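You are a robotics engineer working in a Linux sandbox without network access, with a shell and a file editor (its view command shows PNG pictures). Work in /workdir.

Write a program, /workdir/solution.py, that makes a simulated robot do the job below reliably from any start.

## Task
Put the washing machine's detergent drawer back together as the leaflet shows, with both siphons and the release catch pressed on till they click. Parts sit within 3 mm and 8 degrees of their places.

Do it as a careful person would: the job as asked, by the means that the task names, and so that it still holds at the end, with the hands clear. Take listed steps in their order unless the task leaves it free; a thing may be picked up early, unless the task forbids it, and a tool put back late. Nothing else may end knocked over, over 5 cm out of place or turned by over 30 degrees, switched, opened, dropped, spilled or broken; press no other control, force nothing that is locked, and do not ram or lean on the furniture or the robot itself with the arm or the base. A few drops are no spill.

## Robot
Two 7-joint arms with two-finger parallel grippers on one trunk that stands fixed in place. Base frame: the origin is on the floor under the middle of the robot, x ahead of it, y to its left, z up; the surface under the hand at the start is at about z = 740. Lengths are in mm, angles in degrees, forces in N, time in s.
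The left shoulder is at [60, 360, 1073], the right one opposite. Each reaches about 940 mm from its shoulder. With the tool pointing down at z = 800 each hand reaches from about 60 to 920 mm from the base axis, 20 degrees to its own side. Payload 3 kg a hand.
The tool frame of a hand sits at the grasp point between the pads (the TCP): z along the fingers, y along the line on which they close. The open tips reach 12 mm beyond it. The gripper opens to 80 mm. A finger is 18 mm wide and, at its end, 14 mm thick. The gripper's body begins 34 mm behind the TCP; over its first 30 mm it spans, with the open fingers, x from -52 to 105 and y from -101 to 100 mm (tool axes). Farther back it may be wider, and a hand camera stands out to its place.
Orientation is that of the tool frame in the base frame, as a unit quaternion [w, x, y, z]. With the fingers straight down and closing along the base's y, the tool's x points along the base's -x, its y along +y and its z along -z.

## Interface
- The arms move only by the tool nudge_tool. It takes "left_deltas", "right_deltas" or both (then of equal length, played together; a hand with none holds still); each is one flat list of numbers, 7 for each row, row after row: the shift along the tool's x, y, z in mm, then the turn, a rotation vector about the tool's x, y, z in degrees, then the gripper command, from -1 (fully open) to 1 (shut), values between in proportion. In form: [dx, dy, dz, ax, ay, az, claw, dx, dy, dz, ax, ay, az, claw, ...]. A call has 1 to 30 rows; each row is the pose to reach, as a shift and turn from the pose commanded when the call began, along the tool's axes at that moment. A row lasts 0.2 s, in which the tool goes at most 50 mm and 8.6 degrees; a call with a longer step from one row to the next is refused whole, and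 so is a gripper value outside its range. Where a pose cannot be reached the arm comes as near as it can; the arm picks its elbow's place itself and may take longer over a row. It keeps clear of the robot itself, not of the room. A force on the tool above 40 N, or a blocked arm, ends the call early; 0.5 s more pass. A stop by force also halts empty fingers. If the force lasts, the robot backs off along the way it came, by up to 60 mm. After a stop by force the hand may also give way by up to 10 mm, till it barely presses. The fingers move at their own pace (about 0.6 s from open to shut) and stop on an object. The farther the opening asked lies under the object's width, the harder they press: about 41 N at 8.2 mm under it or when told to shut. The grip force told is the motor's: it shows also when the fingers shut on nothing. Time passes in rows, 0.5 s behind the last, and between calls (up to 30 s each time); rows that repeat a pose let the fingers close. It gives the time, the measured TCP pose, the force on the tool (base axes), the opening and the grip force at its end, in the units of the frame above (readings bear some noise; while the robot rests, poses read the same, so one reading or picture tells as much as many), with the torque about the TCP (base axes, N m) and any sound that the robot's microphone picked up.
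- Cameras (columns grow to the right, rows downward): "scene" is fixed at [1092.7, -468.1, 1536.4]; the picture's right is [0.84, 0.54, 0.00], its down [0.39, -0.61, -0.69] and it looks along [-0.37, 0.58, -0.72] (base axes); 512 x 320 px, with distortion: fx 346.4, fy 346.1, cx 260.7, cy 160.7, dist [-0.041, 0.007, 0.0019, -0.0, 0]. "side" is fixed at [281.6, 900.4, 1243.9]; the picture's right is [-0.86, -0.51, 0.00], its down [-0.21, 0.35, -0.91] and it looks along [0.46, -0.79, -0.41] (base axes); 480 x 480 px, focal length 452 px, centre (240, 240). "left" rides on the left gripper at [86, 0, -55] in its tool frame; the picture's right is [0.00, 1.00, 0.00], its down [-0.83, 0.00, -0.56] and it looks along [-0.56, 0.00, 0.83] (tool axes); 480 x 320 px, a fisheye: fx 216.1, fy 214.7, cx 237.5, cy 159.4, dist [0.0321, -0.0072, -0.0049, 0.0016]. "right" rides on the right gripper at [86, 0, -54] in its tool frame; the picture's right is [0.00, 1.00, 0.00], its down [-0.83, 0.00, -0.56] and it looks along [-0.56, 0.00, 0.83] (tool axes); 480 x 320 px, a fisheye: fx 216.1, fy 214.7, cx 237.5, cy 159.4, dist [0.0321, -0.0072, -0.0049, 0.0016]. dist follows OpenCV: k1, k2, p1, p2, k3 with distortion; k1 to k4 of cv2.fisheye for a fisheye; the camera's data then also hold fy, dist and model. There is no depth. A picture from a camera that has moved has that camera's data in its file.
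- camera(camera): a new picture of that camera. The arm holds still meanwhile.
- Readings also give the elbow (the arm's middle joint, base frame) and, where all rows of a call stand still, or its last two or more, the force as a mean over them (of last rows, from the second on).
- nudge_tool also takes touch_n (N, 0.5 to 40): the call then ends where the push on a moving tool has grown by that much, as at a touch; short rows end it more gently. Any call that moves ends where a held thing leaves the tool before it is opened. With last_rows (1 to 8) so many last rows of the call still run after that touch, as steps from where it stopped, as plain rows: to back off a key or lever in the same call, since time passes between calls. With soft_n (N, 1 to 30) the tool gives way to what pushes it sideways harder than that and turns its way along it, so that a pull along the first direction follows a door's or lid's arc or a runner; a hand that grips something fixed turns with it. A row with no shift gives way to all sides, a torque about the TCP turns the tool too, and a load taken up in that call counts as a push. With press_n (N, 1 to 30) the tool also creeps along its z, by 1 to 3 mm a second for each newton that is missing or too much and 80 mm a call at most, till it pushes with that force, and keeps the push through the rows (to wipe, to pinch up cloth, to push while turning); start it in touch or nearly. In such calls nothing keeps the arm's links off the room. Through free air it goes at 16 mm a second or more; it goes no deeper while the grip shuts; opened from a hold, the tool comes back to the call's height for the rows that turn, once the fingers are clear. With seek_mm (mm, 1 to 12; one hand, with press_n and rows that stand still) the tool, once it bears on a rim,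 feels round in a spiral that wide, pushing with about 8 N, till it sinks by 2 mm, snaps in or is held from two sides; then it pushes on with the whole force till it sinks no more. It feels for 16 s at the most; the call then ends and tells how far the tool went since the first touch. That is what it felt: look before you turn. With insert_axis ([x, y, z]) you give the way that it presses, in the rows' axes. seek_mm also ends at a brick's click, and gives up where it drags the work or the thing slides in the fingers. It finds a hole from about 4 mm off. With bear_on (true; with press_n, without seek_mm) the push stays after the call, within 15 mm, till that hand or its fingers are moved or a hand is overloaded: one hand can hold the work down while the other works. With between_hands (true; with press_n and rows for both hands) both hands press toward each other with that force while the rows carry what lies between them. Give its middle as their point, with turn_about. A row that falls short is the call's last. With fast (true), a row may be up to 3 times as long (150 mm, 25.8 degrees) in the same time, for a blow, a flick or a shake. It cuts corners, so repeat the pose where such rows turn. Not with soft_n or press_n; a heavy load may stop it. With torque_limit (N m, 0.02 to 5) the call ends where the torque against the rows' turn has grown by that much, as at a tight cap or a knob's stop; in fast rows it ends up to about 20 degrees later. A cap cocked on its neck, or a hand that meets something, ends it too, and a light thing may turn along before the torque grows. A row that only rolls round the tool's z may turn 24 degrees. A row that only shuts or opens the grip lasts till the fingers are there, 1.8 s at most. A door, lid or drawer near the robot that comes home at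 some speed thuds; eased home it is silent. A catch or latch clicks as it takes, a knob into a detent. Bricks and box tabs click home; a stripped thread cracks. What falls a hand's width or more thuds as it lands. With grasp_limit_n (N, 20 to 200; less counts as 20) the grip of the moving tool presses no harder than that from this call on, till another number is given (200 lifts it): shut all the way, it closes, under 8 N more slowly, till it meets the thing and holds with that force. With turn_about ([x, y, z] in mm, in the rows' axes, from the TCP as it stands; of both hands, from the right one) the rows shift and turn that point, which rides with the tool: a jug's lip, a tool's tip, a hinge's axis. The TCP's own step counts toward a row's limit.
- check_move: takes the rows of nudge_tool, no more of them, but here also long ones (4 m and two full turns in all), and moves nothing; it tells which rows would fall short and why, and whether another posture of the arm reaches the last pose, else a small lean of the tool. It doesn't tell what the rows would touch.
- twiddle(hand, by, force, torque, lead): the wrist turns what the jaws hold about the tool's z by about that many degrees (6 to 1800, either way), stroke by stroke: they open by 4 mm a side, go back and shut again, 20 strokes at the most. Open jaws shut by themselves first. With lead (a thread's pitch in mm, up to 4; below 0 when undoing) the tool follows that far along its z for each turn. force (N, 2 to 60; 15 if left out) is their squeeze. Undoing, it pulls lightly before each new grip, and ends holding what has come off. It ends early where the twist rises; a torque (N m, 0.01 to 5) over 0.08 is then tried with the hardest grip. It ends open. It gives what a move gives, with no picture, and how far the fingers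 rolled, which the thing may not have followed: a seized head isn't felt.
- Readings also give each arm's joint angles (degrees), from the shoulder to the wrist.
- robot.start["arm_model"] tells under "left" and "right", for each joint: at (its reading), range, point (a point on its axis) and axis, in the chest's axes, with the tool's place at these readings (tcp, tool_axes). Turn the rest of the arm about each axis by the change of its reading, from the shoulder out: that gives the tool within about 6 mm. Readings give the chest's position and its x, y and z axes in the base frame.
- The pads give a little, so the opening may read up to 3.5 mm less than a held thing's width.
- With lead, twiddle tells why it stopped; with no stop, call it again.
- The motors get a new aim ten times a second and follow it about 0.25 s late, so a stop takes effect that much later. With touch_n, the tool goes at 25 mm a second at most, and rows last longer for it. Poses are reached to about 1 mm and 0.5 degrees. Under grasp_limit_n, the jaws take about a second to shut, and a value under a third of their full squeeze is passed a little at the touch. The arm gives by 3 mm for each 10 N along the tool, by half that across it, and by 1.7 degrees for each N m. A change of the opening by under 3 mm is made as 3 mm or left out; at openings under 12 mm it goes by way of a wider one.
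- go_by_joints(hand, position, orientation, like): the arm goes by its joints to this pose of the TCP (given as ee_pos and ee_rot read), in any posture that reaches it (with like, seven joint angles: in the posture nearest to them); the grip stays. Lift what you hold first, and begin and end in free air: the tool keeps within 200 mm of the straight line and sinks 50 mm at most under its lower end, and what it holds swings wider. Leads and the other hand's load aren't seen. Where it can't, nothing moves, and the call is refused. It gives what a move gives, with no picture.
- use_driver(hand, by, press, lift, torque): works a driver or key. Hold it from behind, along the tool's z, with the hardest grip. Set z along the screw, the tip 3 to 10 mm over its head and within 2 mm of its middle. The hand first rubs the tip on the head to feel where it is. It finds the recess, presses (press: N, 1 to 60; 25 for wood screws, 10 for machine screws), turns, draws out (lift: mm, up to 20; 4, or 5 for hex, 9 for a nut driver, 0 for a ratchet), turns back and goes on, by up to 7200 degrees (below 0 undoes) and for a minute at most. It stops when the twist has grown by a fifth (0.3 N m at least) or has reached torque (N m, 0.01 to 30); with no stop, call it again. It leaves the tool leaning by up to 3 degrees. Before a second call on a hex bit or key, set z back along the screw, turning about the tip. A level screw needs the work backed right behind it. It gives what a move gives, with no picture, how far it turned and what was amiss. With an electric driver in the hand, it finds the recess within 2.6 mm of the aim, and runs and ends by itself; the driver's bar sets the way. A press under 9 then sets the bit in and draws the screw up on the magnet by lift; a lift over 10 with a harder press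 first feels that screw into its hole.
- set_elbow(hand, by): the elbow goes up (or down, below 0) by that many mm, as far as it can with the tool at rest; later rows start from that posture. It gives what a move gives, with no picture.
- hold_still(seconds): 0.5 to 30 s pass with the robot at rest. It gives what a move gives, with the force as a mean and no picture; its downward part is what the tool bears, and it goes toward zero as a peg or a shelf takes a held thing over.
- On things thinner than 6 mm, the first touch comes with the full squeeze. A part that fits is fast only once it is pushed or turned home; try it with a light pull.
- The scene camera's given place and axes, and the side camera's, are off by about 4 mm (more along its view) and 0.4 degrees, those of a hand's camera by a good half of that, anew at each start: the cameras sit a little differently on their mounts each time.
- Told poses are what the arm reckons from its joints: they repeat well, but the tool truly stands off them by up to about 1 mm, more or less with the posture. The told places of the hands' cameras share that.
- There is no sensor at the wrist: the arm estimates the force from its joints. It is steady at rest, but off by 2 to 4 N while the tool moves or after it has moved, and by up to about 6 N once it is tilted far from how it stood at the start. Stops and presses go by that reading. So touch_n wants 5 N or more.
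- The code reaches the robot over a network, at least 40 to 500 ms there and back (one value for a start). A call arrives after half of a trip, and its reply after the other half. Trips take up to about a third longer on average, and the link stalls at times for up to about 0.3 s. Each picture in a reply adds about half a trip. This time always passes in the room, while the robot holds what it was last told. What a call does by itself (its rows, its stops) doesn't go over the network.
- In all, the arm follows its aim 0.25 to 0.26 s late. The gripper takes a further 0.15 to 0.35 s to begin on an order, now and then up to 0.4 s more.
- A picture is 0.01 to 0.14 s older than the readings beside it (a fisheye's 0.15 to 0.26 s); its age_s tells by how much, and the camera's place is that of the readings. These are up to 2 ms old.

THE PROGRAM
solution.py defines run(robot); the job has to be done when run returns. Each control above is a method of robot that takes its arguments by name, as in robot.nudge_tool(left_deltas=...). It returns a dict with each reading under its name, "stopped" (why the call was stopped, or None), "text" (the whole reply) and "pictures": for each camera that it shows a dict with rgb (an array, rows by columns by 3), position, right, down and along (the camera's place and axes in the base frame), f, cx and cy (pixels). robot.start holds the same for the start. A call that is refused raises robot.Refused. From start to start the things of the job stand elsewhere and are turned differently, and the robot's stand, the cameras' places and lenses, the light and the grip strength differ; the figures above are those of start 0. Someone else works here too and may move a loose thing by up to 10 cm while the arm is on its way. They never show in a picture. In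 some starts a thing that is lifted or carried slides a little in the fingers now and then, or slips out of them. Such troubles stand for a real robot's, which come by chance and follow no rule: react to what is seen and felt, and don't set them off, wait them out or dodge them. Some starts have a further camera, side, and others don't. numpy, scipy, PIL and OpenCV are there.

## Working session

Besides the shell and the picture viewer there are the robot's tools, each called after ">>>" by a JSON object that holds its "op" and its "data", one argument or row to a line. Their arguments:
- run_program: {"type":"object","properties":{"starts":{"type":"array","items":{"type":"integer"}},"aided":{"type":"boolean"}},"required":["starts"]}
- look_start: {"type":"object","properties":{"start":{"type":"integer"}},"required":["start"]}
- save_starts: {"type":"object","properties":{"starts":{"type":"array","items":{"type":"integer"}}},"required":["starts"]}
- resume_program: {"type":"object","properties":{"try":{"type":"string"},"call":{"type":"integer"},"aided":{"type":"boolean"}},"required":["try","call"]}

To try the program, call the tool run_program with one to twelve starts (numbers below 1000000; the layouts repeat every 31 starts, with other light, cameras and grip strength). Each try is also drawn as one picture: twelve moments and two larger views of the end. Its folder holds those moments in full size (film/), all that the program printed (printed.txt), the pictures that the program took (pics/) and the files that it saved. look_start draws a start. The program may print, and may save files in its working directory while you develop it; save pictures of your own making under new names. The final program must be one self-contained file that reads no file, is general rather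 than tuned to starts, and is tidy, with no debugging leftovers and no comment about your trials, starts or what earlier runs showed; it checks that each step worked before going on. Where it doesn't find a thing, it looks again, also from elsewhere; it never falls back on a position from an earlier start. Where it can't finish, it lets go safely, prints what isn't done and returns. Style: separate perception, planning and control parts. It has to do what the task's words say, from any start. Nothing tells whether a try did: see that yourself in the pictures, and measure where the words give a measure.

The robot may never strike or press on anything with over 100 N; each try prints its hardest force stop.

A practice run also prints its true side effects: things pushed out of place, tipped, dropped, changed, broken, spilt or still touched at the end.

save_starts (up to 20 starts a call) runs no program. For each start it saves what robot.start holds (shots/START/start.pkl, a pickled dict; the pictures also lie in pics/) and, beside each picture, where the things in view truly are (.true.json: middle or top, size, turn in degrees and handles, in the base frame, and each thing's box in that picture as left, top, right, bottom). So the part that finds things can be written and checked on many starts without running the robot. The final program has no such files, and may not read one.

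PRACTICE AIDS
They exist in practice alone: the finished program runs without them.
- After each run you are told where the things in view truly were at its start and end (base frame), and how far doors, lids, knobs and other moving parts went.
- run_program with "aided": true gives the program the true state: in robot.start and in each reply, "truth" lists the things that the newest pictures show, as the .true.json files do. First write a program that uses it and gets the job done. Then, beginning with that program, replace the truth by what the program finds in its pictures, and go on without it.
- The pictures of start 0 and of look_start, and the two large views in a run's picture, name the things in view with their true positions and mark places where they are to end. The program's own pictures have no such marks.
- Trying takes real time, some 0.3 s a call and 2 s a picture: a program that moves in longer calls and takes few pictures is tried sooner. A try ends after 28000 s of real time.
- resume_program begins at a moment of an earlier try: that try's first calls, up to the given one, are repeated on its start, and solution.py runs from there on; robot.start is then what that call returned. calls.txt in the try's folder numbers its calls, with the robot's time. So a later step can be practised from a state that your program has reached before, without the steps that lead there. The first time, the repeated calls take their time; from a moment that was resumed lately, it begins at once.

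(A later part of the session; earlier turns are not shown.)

```bash
cd /workdir && wc -l src/*.py && cat src/00_geometry.py src/10_things.py
```

```text
   248 src/00_geometry.py
   169 src/10_things.py
   201 src/20_perception.py
   219 src/25_search.py
   189 src/27_scene.py
    90 src/30_kinematics.py
   376 src/40_planner.py
   112 src/50_rig.py
   393 src/60_job.py
  1997 total
"""Puts a washing machine's detergent drawer together, in the order of its leaflet.

Lengths are in mm, angles in degrees and forces in N; a pose is a 4 x 4 matrix.
The file has five parts: geometry, the things of the job, perception, planning and control.
"""
import itertools
from dataclasses import dataclass

import cv2
import numpy as np
from scipy.spatial.transform import Rotation

cv2.setNumThreads(1)

# ======================================================================================
# Geometry
# ======================================================================================

X, Y, Z = np.eye(3)


def unit(v):
    v = np.asarray(v, float)
    return v / (np.linalg.norm(v, axis=-1, keepdims=True) + 1e-12)


def frame(rotation=np.eye(3), position=(0, 0, 0)):
    pose = np.eye(4)
    pose[:3, :3], pose[:3, 3] = rotation, position
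    return pose


def shift(*offset):
    return frame(position=np.ravel(offset))


def turn(axis, angle=1.0):
    return frame(cv2.Rodrigues(np.radians(angle) * np.asarray(axis, float))[0])


def twist(delta):
    """The pose for a shift and a rotation vector."""
    return shift(delta[:3]) @ turn(delta[3:])


def untwist(pose):
    return np.r_[pose[:3, 3], Rotation.from_matrix(pose[:3, :3]).as_rotvec(degrees=True)]


def inverse(pose):
    return frame(pose[:3, :3].T, -pose[:3, :3].T @ pose[:3, 3])


def apply(pose, points):
    return np.asarray(points, float) @ pose[:3, :3].T + pose[:3, 3]


def apart(a, b):
    """The distance and the angle between two poses."""
    delta = untwist(inverse(a) @ b)
    return np.linalg.norm(delta[:3]), np.linalg.norm(delta[3:])


def between(a, b, share):
    return a @ twist(share * untwist(inverse(a) @ b))


def tipping(down):
    """The turn after which that direction points down."""
    return turn(unit(np.cross(down, -Z)) if abs(down[2]) < 0.999 else Y, np.degrees(np.arccos(-down[2])))


def raised(pose, height):
    return shift(0, 0, height) @ pose


def heading(vector):
    return np.degrees(np.arctan2(vector[1], vector[0]))


def wrap(angle):
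    return (angle + 180) % 360 - 180


class Shape:
    """A rigid union of boxes (x0, x1, y0, y1, z0, z1, fillet) and upright cylinders
    (x, y, radius, z0, z1, bore at the bottom, bore at the top, fillet at the top)."""

    def __init__(self, boxes=(), cylinders=(), marks=(), spacing=None):
        self.boxes = np.array([(*b, 0)[:7] for b in boxes], float).reshape(-1, 7)
        self.cylinders = np.array([(*c, 0, 0, 0)[:8] for c in cylinders], float).reshape(-1, 8)
        x, y, r, z0, z1 = self.cylinders.T[:5]
        self.low = np.vstack([self.boxes[:, 0:6:2], np.c_[x - r, y - r, z0]])
        self.high = np.vstack([self.boxes[:, 1:6:2], np.c_[x + r, y + r, z1]])
        self.middle = (self.low.min(0) + self.high.max(0)) / 2
        self.size = self.high.max(0) - self.low.min(0)
        self.radius = np.linalg.norm(self.size) / 2
        self.hulls = [np.array(list(itertools.product(*zip(b[0:6:2], b[1:6:2])))) for b in self.boxes]
        self.hulls += [np.vstack([(x, y, z) + r * circle(16) for z in (z0, z1)])
                       for x, y, r, z0, z1 in self.cylinders[:, :5]]
        self.corners = np.vstack(self.hulls)
        if spacing:
            self._sample_edges(spacing, marks)

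    def _sample_edges(self, spacing, marks):
        """Points on the convex edges: centre of the fillet, tangent, both faces' normals, fillet, owner."""
        rows = []

        def add(points, tangent, first, second, fillet, owner):
            points = np.atleast_2d(points)
            vectors = [np.broadcast_to(v, points.shape) for v in (tangent, first, second)]
            rows.append(np.c_[points, *vectors, np.tile([fillet, owner], (len(points), 1))])

        def spread(start, end):
            count = max(1, round((end - start) / spacing))
            return start + (end - start) * (np.arange(count)[:, None] + 0.5) / count

        axes = np.eye(3)
        for owner, box in enumerate(self.boxes):
            low, high = box[0:6:2] + box[6], box[1:6:2] - box[6]
            for i, s, t in itertools.product(range(3), (-1, 1), (-1, 1)):
                j, k = (i + 1) % 3, (i + 2) % 3
                foot = axes[j] * (high if s > 0 else low)[j] + axes[k] * (high if t > 0 else low)[k]
                add(foot + axes[i] * spread(low[i], high[i]), axes[i], s * axes[j], t * axes[k], box[6], owner)
        for owner, (x, y, r, z0, z1, below, above, fillet) in enumerate(self.cylinders, len(self.boxes)):
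            rims = (r, z0, 1, -Z, 0), (r - fillet, z1 - fillet, 1, Z, fillet), (below, z0, 0, -Z, 0), (above, z1, 0, Z, 0)
            for radius, z, outer, face, rounding in rims:
                if radius:
                    out = circle(max(12, round(2 * np.pi * radius / spacing)))
                    add((x, y, z) + radius * out, np.cross(Z, out), face, out if outer else face, rounding, owner)
            for sign in (-1, 1):
                add((x, y, 0) + Z * spread(z0, z1 - fillet), sign * Z, 0, 0, r, owner)
        edges = np.vstack(rows)
        first, second = edges[:, 6:9], edges[:, 9:12]
        corner = edges[:, :3] + edges[:, 12:13] * (first + second)
        covered = sum(self._contains(corner + k * (first - second), edges[:, 13]) for k in (-0.3, 0.3))
        rows = [edges[(covered == 0) | ~first.any(1)]]
        for start, end, normal in marks:
            way = np.subtract(end, start)
            add(start + unit(way) * spread(0, np.linalg.norm(way)), unit(way), normal, normal, 0, -1)
        self.edges = np.vstack(rows)

    def _contains(self, points, owners):
        inside = ((points[:, None] > self.low) & (points[:, None] < self.high)).all(2)
        radial = np.linalg.norm(points[:, None, :2] - self.cylinders[:, :2], axis=2)
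        inside[:, len(self.boxes):] &= radial < self.cylinders[:, 2]
        return (inside & (owners[:, None] != np.arange(inside.shape[1]))).any(1)

    def hides(self, points, eye, margin, owners=None):
        """Which points the shape, grown by margin, hides from the eye."""
        way = eye - points + 1e-9
        along = (((self.middle - points) * way).sum(1) / (way ** 2).sum(1)).clip(0, 1)
        near = np.linalg.norm(points + along[:, None] * way - self.middle, axis=1) < self.radius + 2 * abs(margin)
        points, way = points[near], way[near, None]
        a, b = (self.low - margin - points[:, None]) / way, (self.high + margin - points[:, None]) / way
        enter, leave = np.minimum(a, b).max(2), np.maximum(a, b).min(2)
        n = len(self.boxes)
        offset, flat = points[:, None, :2] - self.cylinders[:, :2], way[..., :2]
        speed = (flat ** 2).sum(2)
        nearest = -(offset * flat).sum(2) / speed
        half = nearest ** 2 - ((offset ** 2).sum(2) - (self.cylinders[:, 2] + margin) ** 2) / speed
        half = np.sqrt(np.maximum(half, 0))
        enter[:, n:], leave[:, n:] = np.maximum(enter[:, n:], nearest - half), np.minimum(leave[:, n:], nearest + half)
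        hit = (enter < leave) & (leave > 0) & (leave < 1)
        if owners is not None:
            hit &= owners[near, None] != np.arange(hit.shape[1])
        near[near] = hit.any(1)
        return near

    def outline(self, eye):
        """The edge points seen from the eye, with their tangents, the directions across them
        (outward at a contour), whether they lie on a contour, and their rows in self.edges."""
        core, tangent, first, second = np.split(self.edges[:, :12], 4, axis=1)
        sight = unit(eye - core)
        facing = np.c_[(first * sight).sum(1), (second * sight).sum(1)] > 0
        across = np.cross(tangent, sight)
        seen = (facing.any(1) | ~first.any(1)) & (np.linalg.norm(across, axis=1) > 0.3)
        across = unit(across) * np.where((across * (first + second)).sum(1, keepdims=True) < 0, -1, 1)
        contour = ~facing.all(1)
        points = core + self.edges[:, 12:13] * np.where(contour[:, None], across, unit(first + second))
        index = np.flatnonzero(seen)
        index = index[~self.hides(points[index], eye, -0.2, self.edges[index, 13])]
        return points[index], tangent[index], across[index], contour[index], index

    def blocks(self, poses):
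        """The bounding boxes of the primitives at one or many poses."""
        return Blocks.at(poses, (self.low + self.high) / 2, (self.high - self.low) / 2)


@dataclass
class Blocks:
    """Oriented boxes: centres (..., n, 3), axes (..., n, 3, 3) and half sizes (n, 3)."""
    centres: np.ndarray
    axes: np.ndarray
    halves: np.ndarray

    @staticmethod
    def at(poses, centres, halves):
        rotations = np.repeat(poses[..., None, :3, :3], len(halves), axis=-3)
        return Blocks(np.einsum("...nij,...nj->...ni", rotations, centres) + poses[..., None, :3, 3], rotations, halves)

    @staticmethod
    def join(many):
        return Blocks(np.concatenate([b.centres for b in many], -2), np.concatenate([b.axes for b in many], -3),
                      np.concatenate([b.halves for b in many]))

    def __getitem__(self, placings):
        return Blocks(self.centres[placings], self.axes[placings], self.halves)

    def lowest(self):
        return self.centres[..., 2] - (np.abs(self.axes[..., 2, :]) * self.halves).sum(-1)

    def gaps(self, fixed, most=40.0):
        """For each box of each of many placings, a lower bound of its distance to the fixed boxes."""
        offsets = fixed.centres - self.centres[:, :, None]
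        reach = np.linalg.norm(self.halves, axis=1)[:, None] + np.linalg.norm(fixed.halves, axis=1) + most
        p, i, j = np.nonzero((offsets ** 2).sum(-1) < reach ** 2)
        a, b = self.axes[p, i].transpose(0, 2, 1), fixed.axes[j].transpose(0, 2, 1)
        crossed = np.cross(a[:, :, None], b[:, None]).reshape(-1, 9, 3)
        directions = unit(np.concatenate([a, b, crossed], 1))
        gap = np.abs(directions @ offsets[p, i, j][:, :, None])[..., 0]
        for axes, halves in ((self.axes[p, i], self.halves[i]), (fixed.axes[j], fixed.halves[j])):
            gap -= (np.abs(directions @ axes) * halves[:, None]).sum(2)
        result = np.full(self.centres.shape[:2], float(most))
        np.minimum.at(result, (p, i), gap.max(1))
        return result


def unhidden(points, eye, solids, margin):
    """Which points none of the solids (shape, pose, ...) hides from the eye."""
    seen = np.ones(len(points), bool)
    for shape, pose, *_ in solids:
        back = inverse(pose)
        seen[seen] = ~shape.hides(apply(back, points[seen]), apply(back, eye), margin)
    return seen


def circle(count):
    angles = np.arange(count) * 2 * np.pi / count
    return np.c_[np.cos(angles), np.sin(angles), np.zeros(count)]


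def sphere(count):
    """Directions that are spread evenly."""
    heights, angles = (2 * np.arange(count) + 1) / count - 1, np.arange(count) * np.pi * (3 - np.sqrt(5))
    return np.c_[np.sqrt(1 - heights ** 2)[:, None] * np.c_[np.cos(angles), np.sin(angles)], heights]


# ======================================================================================
# The things of the job
# ======================================================================================

HANDS = ("left", "right")
WIDEST = 80.0
TABLE = 740.0
DOWN = turn(Y, 180)
HALF_TURN = turn(Z, 180)


def opposite(hand):
    return HANDS[1 - HANDS.index(hand)]


def mirrored(x0, x1, y0, y1, *rest):
    """A box and its mirror image across y = 0."""
    return [(x0, x1, y0, y1, *rest), (x0, x1, -y1, -y0, *rest)]


def guide(x, y):
    """The four ribs that guide a plate across the channel with its middle at y."""
    return [(x + dx - 1.9, x + dx + 1.9, y + dy - 2.5, y + dy + 2.5, 3, 38.5) for dx in (-4.7, 4.7) for dy in (-20.5, 20.5)]


SHELL = Shape(
    [(-120, 120, -75, 75, 0, 3), (-120, -117, -75, 75, 3, 40), *mirrored(-117, 120, 72, 75, 3, 40),
     *mirrored(-117, 120, 23, 26, 3, 40), (-30, -27, -23, 23, 3, 40), (60, 63, -23, 23, 3, 40),
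     (-46, -43, 26, 72, 3, 40), (117, 120, -72, 72, 3, 10), *guide(0, -49), *guide(85, 49),
     (85, 103, -4, 4, 3, 40), (-126, -120, -30, 30, 0, 40), (-132, -126, -38, 38, 0, 40)],
    [(-73.5, 0, 5, 3, 28), (16.5, 0, 5, 3, 28), (-73.5, 0, 15, 3, 4), (16.5, 0, 15, 3, 4)], spacing=4)
SIPHON = Shape(cylinders=[(0, 0, 9.5, 0, 29, 5.5, 0, 2)], spacing=1.5)
COVER = Shape([(-88.5, 88.5, -26, 26, 7, 9), *mirrored(-86, -2.7, 20, 22, 0, 7), *mirrored(2.7, 86, 20, 22, 0, 7)],
              [(x, 0, 15.5, 9, 20, 0, 11.5) for x in (-45, 45)], spacing=3)
CATCH = Shape([(-19, 19, -13, 13, 14, 22, 2), (-13, 13, -8, 8, 0, 14)], spacing=1.5)
PLATE = Shape([(-2, 2, -22.5, 22.5, 0, 43), (-6, 6, -16, 16, 43, 57, 1.5)], spacing=2)
BASKET = Shape([(-34.5, 34.5, -22, 22, 0, 2), *mirrored(-34.5, 34.5, 19.5, 22, 2, 34),
                (-34.5, -32, -19.5, 19.5, 2, 34), (32, 34.5, -19.5, 19.5, 2, 34), (-1.5, 1.5, -19.5, 19.5, 2, 39),
                (-6, 6, -16, 16, 39, 55, 1.5)], spacing=2)
PANEL = Shape([(-16, 0, -85, 85, 0, 66, 3), (0, 13, -45, 45, 40, 44), *mirrored(0, 13, 39, 45, 0, 40),
               *mirrored(8, 13, 32, 39, 0, 40)],
              marks=[((-16.5, -35, z), (-16.5, 35, z), -X) for z in (10, 31)], spacing=3)
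BLOCK = Shape([(-60, 60, -30, 30, 0, 6), *[(x - 4, x + 4, -30, 30, 6, 20) for x in (-42, -28, 28, 42)]], spacing=3)
SLOT_FLOOR = 6.0
DRAWER = Shape([(-150, 120, -85, 85, 0, 66)])
WALL = Shape([(-500, 1500, -50, 50, 0, 2000)])
DISC = Shape(cylinders=[(0, 0, 15, 0, 0.3)])
LEAFLET_FOOT = Shape([(0, 280, -212, 212, 0, 1)])
LEAFLET_FACE = Shape([(-0.5, 0.5, -210, 210, 0, 297)], spacing=6)
LEAFLET_BOARD = Shape([(-3, 30, -215, 215, 0, 302)])
LEAFLET_LEAN = turn(Y, 30)

# The edges of a fully open finger and of the gripper's body that the hand's own camera shows, in the tool's frame.
FINGER_EDGES = np.array([((7.8, 49.7, -3.6), (7.8, 49.7, 9.4)), ((7.8, 54.9, -3.6), (7.8, 54.9, 9.4)),
                         ((7.8, 42, 10.1), (7.8, 54, 10.1)), ((7.8, 56.9, -6.15), (7.8, 66, -19.65)),
                         ((7.8, 49.25, -6.65), (7.8, 57.8, -19.65)), ((7.8, 67.2, -22.6), (7.8, 67.2, -30.6)),
                         ((5.8, 48.7, -5.05), (-9.2, 48.7, -5.05)), ((19.8, 1, -36), (19.8, 60, -36))])
OPEN_FINGERS = Shape([(0, 1, 0, 1, -100, -99)], spacing=1.5,
                     marks=[(*ends, unit(X - Z)) for side in (1, -1) for ends in FINGER_EDGES * (1, side, 1)])
FINGER_BOXES = 6
PLAY = 5.5


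def gripper(opening, travel=0.0):
    """The hand in its tool frame, fingers first; each finger is thickened by the travel that it may make outward."""
    inner, outer = opening / 2, opening / 2 + travel
    return Shape([*mirrored(-9, 9, inner, outer + 14, -5, 12), *mirrored(-10, 10, inner + 8, outer + 20, -14, -5),
                  *mirrored(-11, 11, inner + 11, outer + 26, -34, -14), (-21, 21, -103, 103, -100, -34),
                  (-52, -21, -17, 17, -84, -43), (73, 97, -15, 15, -80, -48), (97, 106, -15, 15, -83, -58),
                  (21, 73, -5, 5, -97, -65), (-68, 46, -78, 46, -155, -100), (-48, 48, -48, 48, -250, -155)])


def hand_blocks(tools, widths):
    """The room that the hand takes at each tool pose while it closes on a thing of that width, or lets it go."""
    shape = gripper(2, PLAY - 1)
    centres = (shape.low + shape.high) / 2
    outward = Y * np.sign(centres[:, 1:2]) * (np.arange(len(centres)) < FINGER_BOXES)[:, None]
    return Blocks.at(tools, centres + outward * np.reshape(widths, (-1, 1, 1)) / 2, (shape.high - shape.low) / 2)


@dataclass
class Grasps:
    """Tool poses in a thing's frame, with the width between the pads and a cost for each."""
    tools: np.ndarray
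    widths: np.ndarray
    costs: np.ndarray

    @staticmethod
    def around(shape, pinches):
        """All ways to lay the pads on the pinches (point, closing axis, width, cost) that keep the hand off the shape."""
        rows = []
        for point, axis, width, cost in pinches:
            forward = X if axis is Z else -Z
            for sign, angle, depth in itertools.product((1, -1), range(0, 360, 10), (3.5, 6, 8.2, 9.6)):
                axes = np.column_stack([np.cross(sign * axis, forward), sign * axis, forward])
                tool = frame(axes, point) @ turn(Y, angle) @ shift(0, 0, -depth)
                rows.append((tool, width, cost + 0.04 * (depth - 3.5) ** 2))
        tools, widths, costs = map(np.array, zip(*rows))
        free = hand_blocks(tools, widths).gaps(shape.blocks(np.eye(4)), 2).min(1) > 0.6
        return Grasps(tools[free], widths[free], costs[free])


class Thing:
    """Something on the table.

    downs are the directions in its own frame that may point down while it rests, and it looks the same
    after a turn by 360 / fold about its z. A part also has pinches, a seat in the shell's frame,
    and the height over that seat at which it enters its guides. Not every part stands safely on its own.
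    Where there is a reversal, it leads to a pose that looks much alike; facing is the evidence against that pose."""

    def __init__(self, name, shape, tint, downs=(-Z,), fold=1, pinches=(), seat=None, entry=0.0, clicks=False, stands=True,
                 reversal=None):
        self.name, self.shape, self.tint, self.fold = name, shape, tint, fold
        self.entry, self.clicks, self.stands, self.reversal = entry, clicks, stands, reversal
        self.seat = seat and shift(seat)
        self.twins = [turn(Z, 360 * k / fold) for k in range(fold)]
        self.rests = [self._resting(unit(down)) for down in downs]
        self.grasps = Grasps.around(shape, pinches) if pinches else None
        self.pose, self.facing = None, 0.0

    def _resting(self, down):
        """Its pose on a level plane, with its middle over the origin."""
        pose = tipping(down)
        middle = apply(pose, self.shape.middle)
        return shift(-middle[0], -middle[1], -apply(pose, self.shape.corners)[:, 2].min()) @ pose

    @property
    def middle(self):
        return apply(self.pose, self.shape.middle)


def siphon(colour, x):
    pinches = [((0, 0, z), Y, 19, cost) for z, cost in ((5.5, 2), (14.5, 0.2), (19, 0), (23.5, 0.4))]
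    pinches.append(((0, 0, 14.5), Z, 29, 3))
    return Thing(f"{colour} siphon", SIPHON, colour, (X, -Z, Z), 8, pinches, (x, 0, 4), 24, clicks=True,
                 reversal=shift(0, 0, 29) @ turn(Y, 180))


def plate(name, tint, seat):
    pinches = [((0, 0, 50), X, 12, 0), ((0, 0, 50), Y, 32, 2), ((-3.8, 0, 55), Y, 32, 2.5), ((0, 0, 28.5), Z, 57, 6)]
    pinches += [((-1.5, 0, z), Y, 45, 4) for z in (21, 36)]
    pinches += [((0, y, z), X, 4, 4) for y in (-17, 0, 17) for z in (6, 30)]
    return Thing(name, PLATE, tint, (-Z, (1, 0, -0.093)), 2, pinches, seat, 36.3, stands=False)


def catalogue():
    """The shell, the parts in the leaflet's order, the plates' block and the leaflet."""
    walls = [((x, y, 33), Y, 3, 1 + abs(x) / 60) for x in (-95, -58, 40) for y in (-24.5, 24.5)]
    walls += [((x, y, 33), Y, 3, 8) for x in (-22, 30) for y in (-73.5, 73.5)]
    shell = Thing("shell", SHELL, "pale", pinches=[((-28.5, 0, 33), X, 3, 0), ((61.5, 0, 33), X, 3, 1.5), *walls])
    cups = [((45, 0, 16), axis, 31, 0) for axis in circle(8)[:4]]
    cover = Thing("cover", COVER, "sky", (-Z, Z), 2, [*cups, *(((x, 0, 8), Y, 52, 3 + x / 30) for x in (0, 40, 75))],
                  (-28.5, 0, 33.8), 6.2)
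    catch = Thing("release catch", CATCH, "warm", (-Z, Z, (0, 1, -0.3), (1, 0, -0.35)), 2,
                  [((0, 0, 19.4), Y, 26, 0), ((0, 0, 20), X, 38, 1), ((0, 0, 16.5), Y, 26, 1), ((0, 0, 16.5), X, 38, 2),
                   ((0, 0, 4), Y, 16, 2), ((0, 0, 4), X, 26, 2), ((0, 0, 11), Z, 22, 3)], (94, 0, 28), 12, clicks=True)
    basket = Thing("basket", BASKET, "warm", (-Z, X, Y, (21, 0, 28.5)), 2,
                   [((0, 0, 47), X, 12, 0), ((0, 0, 47), Y, 32, 1), ((0, 0, 22), Y, 44, 3), ((25, 0, 17), Y, 44, 4),
                    ((0, 0, 17), X, 69, 5), ((0, 0, 27.5), Z, 55, 5), ((33.25, 0, 28), X, 2.5, 4),
                    ((17, 20.75, 28), Y, 2.5, 4), ((17, -20.75, 28), Y, 2.5, 4)], (-81.5, 49, 3.7), 36.3)
    faces = [((-8, y, 55), X, 16, abs(y) / 20) for y in (-60, -30, 0, 30, 60)]
    ribs = [((10, y, z), Y, 13, 4) for y in (-38.5, 38.5) for z in (14, 28)]
    edges = [((-8, y, 33), Z, 66, 4 + abs(y) / 20) for y in (-60, 0, 60)]
    panel = Thing("front panel", PANEL, "pale", (-Z, -X, X), 1, [*faces, *ribs, *edges], (-133.7, 0, 1), 39)
    parts = [siphon("blue", -73.5), siphon("green", 16.5), cover, catch, plate("sieve", "pale", (85, 49, 3.7)),
             plate("gate", "purple", (0, -49, 3.7)), basket, panel]
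    return shell, parts, Thing("block", BLOCK, "wood", fold=2), Thing("leaflet", LEAFLET_FOOT, "pale")
```

```bash
cd /workdir && cat src/20_perception.py
```

```text
# ======================================================================================
# Perception
# ======================================================================================

class Unknown:
    """A pose that is being estimated: base @ twist(delta) @ tail, where delta has the spread sigma."""

    def __init__(self, base, sigma, tail=np.eye(4), shape=None):
        self.base, self.sigma, self.tail, self.shape = base, np.array(sigma, float), tail, shape
        self.delta = np.zeros(6)
        self.support = self.count = 0
        self.spread = self.sigma

    @property
    def quality(self):
        """The part of the shape's visible edges that the last fit found in the pictures."""
        return self.support / (self.count + 5)

    @property
    def pivot(self):
        return self.base @ twist(self.delta)

    @property
    def pose(self):
        return self.pivot @ self.tail


def told_pose(picture):
    axes = Rotation.from_matrix(np.column_stack([picture[k] for k in ("right", "down", "along")]))
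    return frame(axes.as_matrix(), picture["position"])


class Camera:
    """A hand's camera: its told and its estimated place on the tool, and how the table's colour looks to it."""

    def __init__(self, told):
        self.told = told
        self.mount = Unknown(np.eye(4), (3, 3, 3, 0.3, 0.3, 0.3), told)
        self.table_tints = []

    def calibrate(self, views):
        """Finds the camera's place from the open fingers, which alone stay sharp in the mean of its views."""
        mean = np.mean([view.rgb for view in views], 0).astype(np.uint8)
        blend, starts = View({**views[0].picture, "rgb": mean}, Camera(self.told), []), []
        for offset in itertools.product(range(-4, 5, 2), range(-4, 5, 2), range(-8, 9, 4)):
            starts.append(Unknown(blend.own.base, self.mount.sigma, shape=OPEN_FINGERS))
            starts[-1].delta[:3] = self.told[:3, :3] @ offset
            fit(starts[-1:], [blend], spans=(5, 3, 2, 1.5))
        fingers = max(starts, key=lambda start: start.quality)
        LAST.append((fingers.quality, fingers.delta.round(2)))
        if fingers.quality > 0.45:
            self.mount = Unknown(inverse(twist(fingers.delta)), (0.1, 0.1, 0.1, 0.12, 0.2, 0.2), self.told)


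class View:
    """A picture of a hand's fisheye camera."""
    FIELD = np.radians(61)
    ARM_ERROR = (1, 1, 1, 0.1, 0.1, 0.1)
    # By how many pixels blur and shading may make a thing's whole contour seem wider or narrower.
    HALO = 0.6
    # Log ratios of red to green and of blue to green, less those of the table.
    # Glare and shade make wood, yellow and orange run into one another.
    TINTS = {"table": {(0, 0)}, "pale": {(-0.21, 0.24)}, "sky": {(-0.48, 0.39)}, "blue": {(-0.85, 0.68)},
             "green": {(-0.72, -0.28)}, "purple": {(0.18, 0.72)}, "wood": {(0.09, -0.3), (0.13, -0.5)},
             "warm": {(0.13, -0.5), (0.02, -0.9), (0.33, -0.8)}}

    def __init__(self, picture, camera, limbs):
        self.own = Unknown(told_pose(picture) @ inverse(camera.told), self.ARM_ERROR)
        self.picture, self.camera, self.limbs, self.rgb = picture, camera, limbs, picture["rgb"]
        self.focal = np.array([picture["f"], picture["fy"]])
        self.centre = np.array([picture["cx"], picture["cy"]])
        self.lens = np.r_[np.array(picture["dist"])[::-1], 1]
        smooth = cv2.GaussianBlur(self.rgb.astype(np.float32) / 255, (0, 0), 0.6)
        self.lab = cv2.cvtColor(smooth, cv2.COLOR_RGB2Lab)
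        logs = np.log(smooth + 0.03)
        self.tints = logs[..., ::2] - logs[..., 1:2]
        self._shares = None
        self._note_table_tint()

    def _note_table_tint(self):
        points = level_grid((700, 0, TABLE), (250, 450), 20).reshape(-1, 3)
        tints = sample(self.tints, self.project(points[None])[0])[0][self.sees(points)]
        brown = tints[tints[:, 0] - tints[:, 1] > 0.25]
        if len(brown) > 100:
            self.camera.table_tints.append(np.median(brown, 0))

    def share(self, tint):
        """For each pixel, how likely it is to show that tint rather than another."""
        if self._shares is None:
            tints = self.tints - np.median(self.camera.table_tints or [(0.22, -0.3)], 0).astype(np.float32)
            shades = list(set.union(*self.TINTS.values()))
            merits = np.array([-((tints - np.float32(shade)) ** 2).sum(2) / 0.025 for shade in shades])
            weights = np.exp(merits - merits.max(0))
            shares = dict(zip(shades, 255 * weights / weights.sum(0)))
            self._shares = {name: sum(shares[shade] for shade in own).astype(np.uint8) for name, own in self.TINTS.items()}
        return self._shares[tint]

    @property
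    def eye(self):
        return self.pose[:3, 3]

    @property
    def pose(self):
        return self.own.pose @ self.camera.mount.pose

    def project(self, points):
        """The pixels of points, and whether they lie in the picture."""
        local = apply(inverse(self.pose), points)
        radius = np.hypot(local[..., 0], local[..., 1]) + 1e-9
        angle = np.arctan2(radius, local[..., 2])
        pixels = self.centre + self.focal * local[..., :2] * (angle * np.polyval(self.lens, angle ** 2) / radius)[..., None]
        inside = (pixels > 3) & (pixels < np.array(self.rgb.shape[1::-1]) - 4)
        return pixels, (angle < self.FIELD) & inside.all(-1)

    def sees(self, points, others=(), margin=1.5):
        """Which points are in the picture and hidden neither by the robot nor by the other solids."""
        seen = self.project(points)[1]
        seen[seen] = unhidden(points[seen], self.eye, (*self.limbs, *others), margin)
        return seen

    def find_edges(self, points, tangent, across, span):
        """How many pixels across each model edge the picture's edge lies, and how clear it is."""
        scale = np.linalg.norm(points - self.eye, axis=1, keepdims=True) / self.focal[0]
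        pixel, normal, side = self.project(np.stack([points, points + across * scale, points + tangent * scale]))[0]
        steps = np.arange(-span - 1, span + 1.01, 0.5)
        lines = pixel[:, None] + steps[:, None] * (normal - pixel)[:, None]
        profile = sum(sample(self.lab, lines + k * (side - pixel)[:, None]) for k in (-1, 0, 1)) / 3
        slope = np.linalg.norm(profile[:, 2:] - profile[:, :-2], axis=2)
        left, peak, right = slope[:, :-2], slope[:, 1:-1], slope[:, 2:]
        merit = np.sqrt(peak) * np.exp(-(steps[2:-2] / span) ** 2) * ((peak > left) & (peak >= right))
        rows, best = np.arange(len(points)), merit.argmax(1)
        left, peak, right = left[rows, best], peak[rows, best], right[rows, best]
        offset = steps[2:-2][best] + 0.25 * np.clip((right - left) / (2 * peak - left - right + 1e-6), -1, 1)
        return offset, (merit.max(1) > 0) * peak ** 2 / (peak ** 2 + 3.0 ** 2), scale


def sample(image, pixels):
    return cv2.remap(image, pixels.astype(np.float32), None, cv2.INTER_LINEAR, borderMode=cv2.BORDER_REPLICATE)


def level_grid(centre, half, cell):
    """A level grid of points around centre; x grows with the column and y with the row."""
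    columns, rows = (np.arange(-n, n + 1) * cell for n in np.round(np.broadcast_to(half, 2) / cell).astype(int))
    return np.stack([*np.meshgrid(columns, rows), np.zeros((len(rows), len(columns)))], -1) + centre


def edge_terms(body, view, others, span):
    """The offsets of a body's visible edges in a view, their clarity, and their derivatives by both poses."""
    pose = body.pose
    points, tangent, across, contour, index = body.shape.outline(apply(inverse(pose), view.eye))
    points, tangent, across = apply(pose, points), tangent @ pose[:3, :3].T, across @ pose[:3, :3].T
    seen = view.sees(points, others)
    if not seen.any():
        return None
    points, tangent, across = points[seen], tangent[seen], across[seen]
    offset, clarity, scale = view.find_edges(points, tangent, across, span)
    clarity *= np.where(contour[seen] | (body.shape.edges[index[seen], 12] == 0), 1, 0.15)

    def derivative(about):
        moment = np.radians(np.cross(points - about[:3, 3], across))
        return np.c_[across @ about[:3, :3], moment @ about[:3, :3]] / scale
    return offset, clarity, derivative(body.pivot), -derivative(view.own.pivot), index[seen], contour[seen]


def fit(bodies, views, others=(), spans=(5, 4, 3, 2, 1.5, 1.5), cameras=()):
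    """Moves the bodies, and the given unknowns of the views' cameras, till the models' edges meet the pictures'."""
    unknowns = [*bodies, *cameras]
    slot = {id(u): slice(6 * k, 6 * k + 6) for k, u in enumerate(unknowns)}
    prior = np.concatenate([u.sigma for u in unknowns]) ** -2
    for span in spans:
        matrix, pull = np.diag(prior), -prior * np.concatenate([u.delta for u in unknowns])
        for body in bodies:
            body.support = body.count = 0
            around = [*others, *((b.shape, b.pose) for b in bodies if b is not body)]
            for view in views:
                terms = edge_terms(body, view, around, span)
                if terms is None:
                    continue
                offset, clarity, by_body, by_camera, _, contour = terms
                jacobian = np.zeros((len(offset), len(prior)))
                for unknown, block in ((body, by_body), (view.own, by_camera), (view.camera.mount, by_camera)):
                    if id(unknown) in slot:
                        jacobian[:, slot[id(unknown)]] = block
                rest = offset
                for _ in range(2):
                    weights = clarity / (1 + (rest / (0.5 * span)) ** 2) ** 2
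                    halo = weights * contour / (weights @ contour + View.HALO ** -2)
                    rest = offset - contour * (halo @ offset).clip(-View.HALO, View.HALO)
                weighted = jacobian.T * weights
                weighted -= np.outer(weighted @ contour, halo)
                matrix += weighted @ jacobian
                pull += weighted @ offset
                body.support += clarity @ np.exp(-rest ** 2)
                body.count += len(offset)
        covariance = np.linalg.inv(matrix)
        step = covariance @ pull
        for unknown in unknowns:
            unknown.delta = unknown.delta + step[slot[id(unknown)]]
            unknown.spread = np.sqrt(np.diag(covariance)[slot[id(unknown)]])
```

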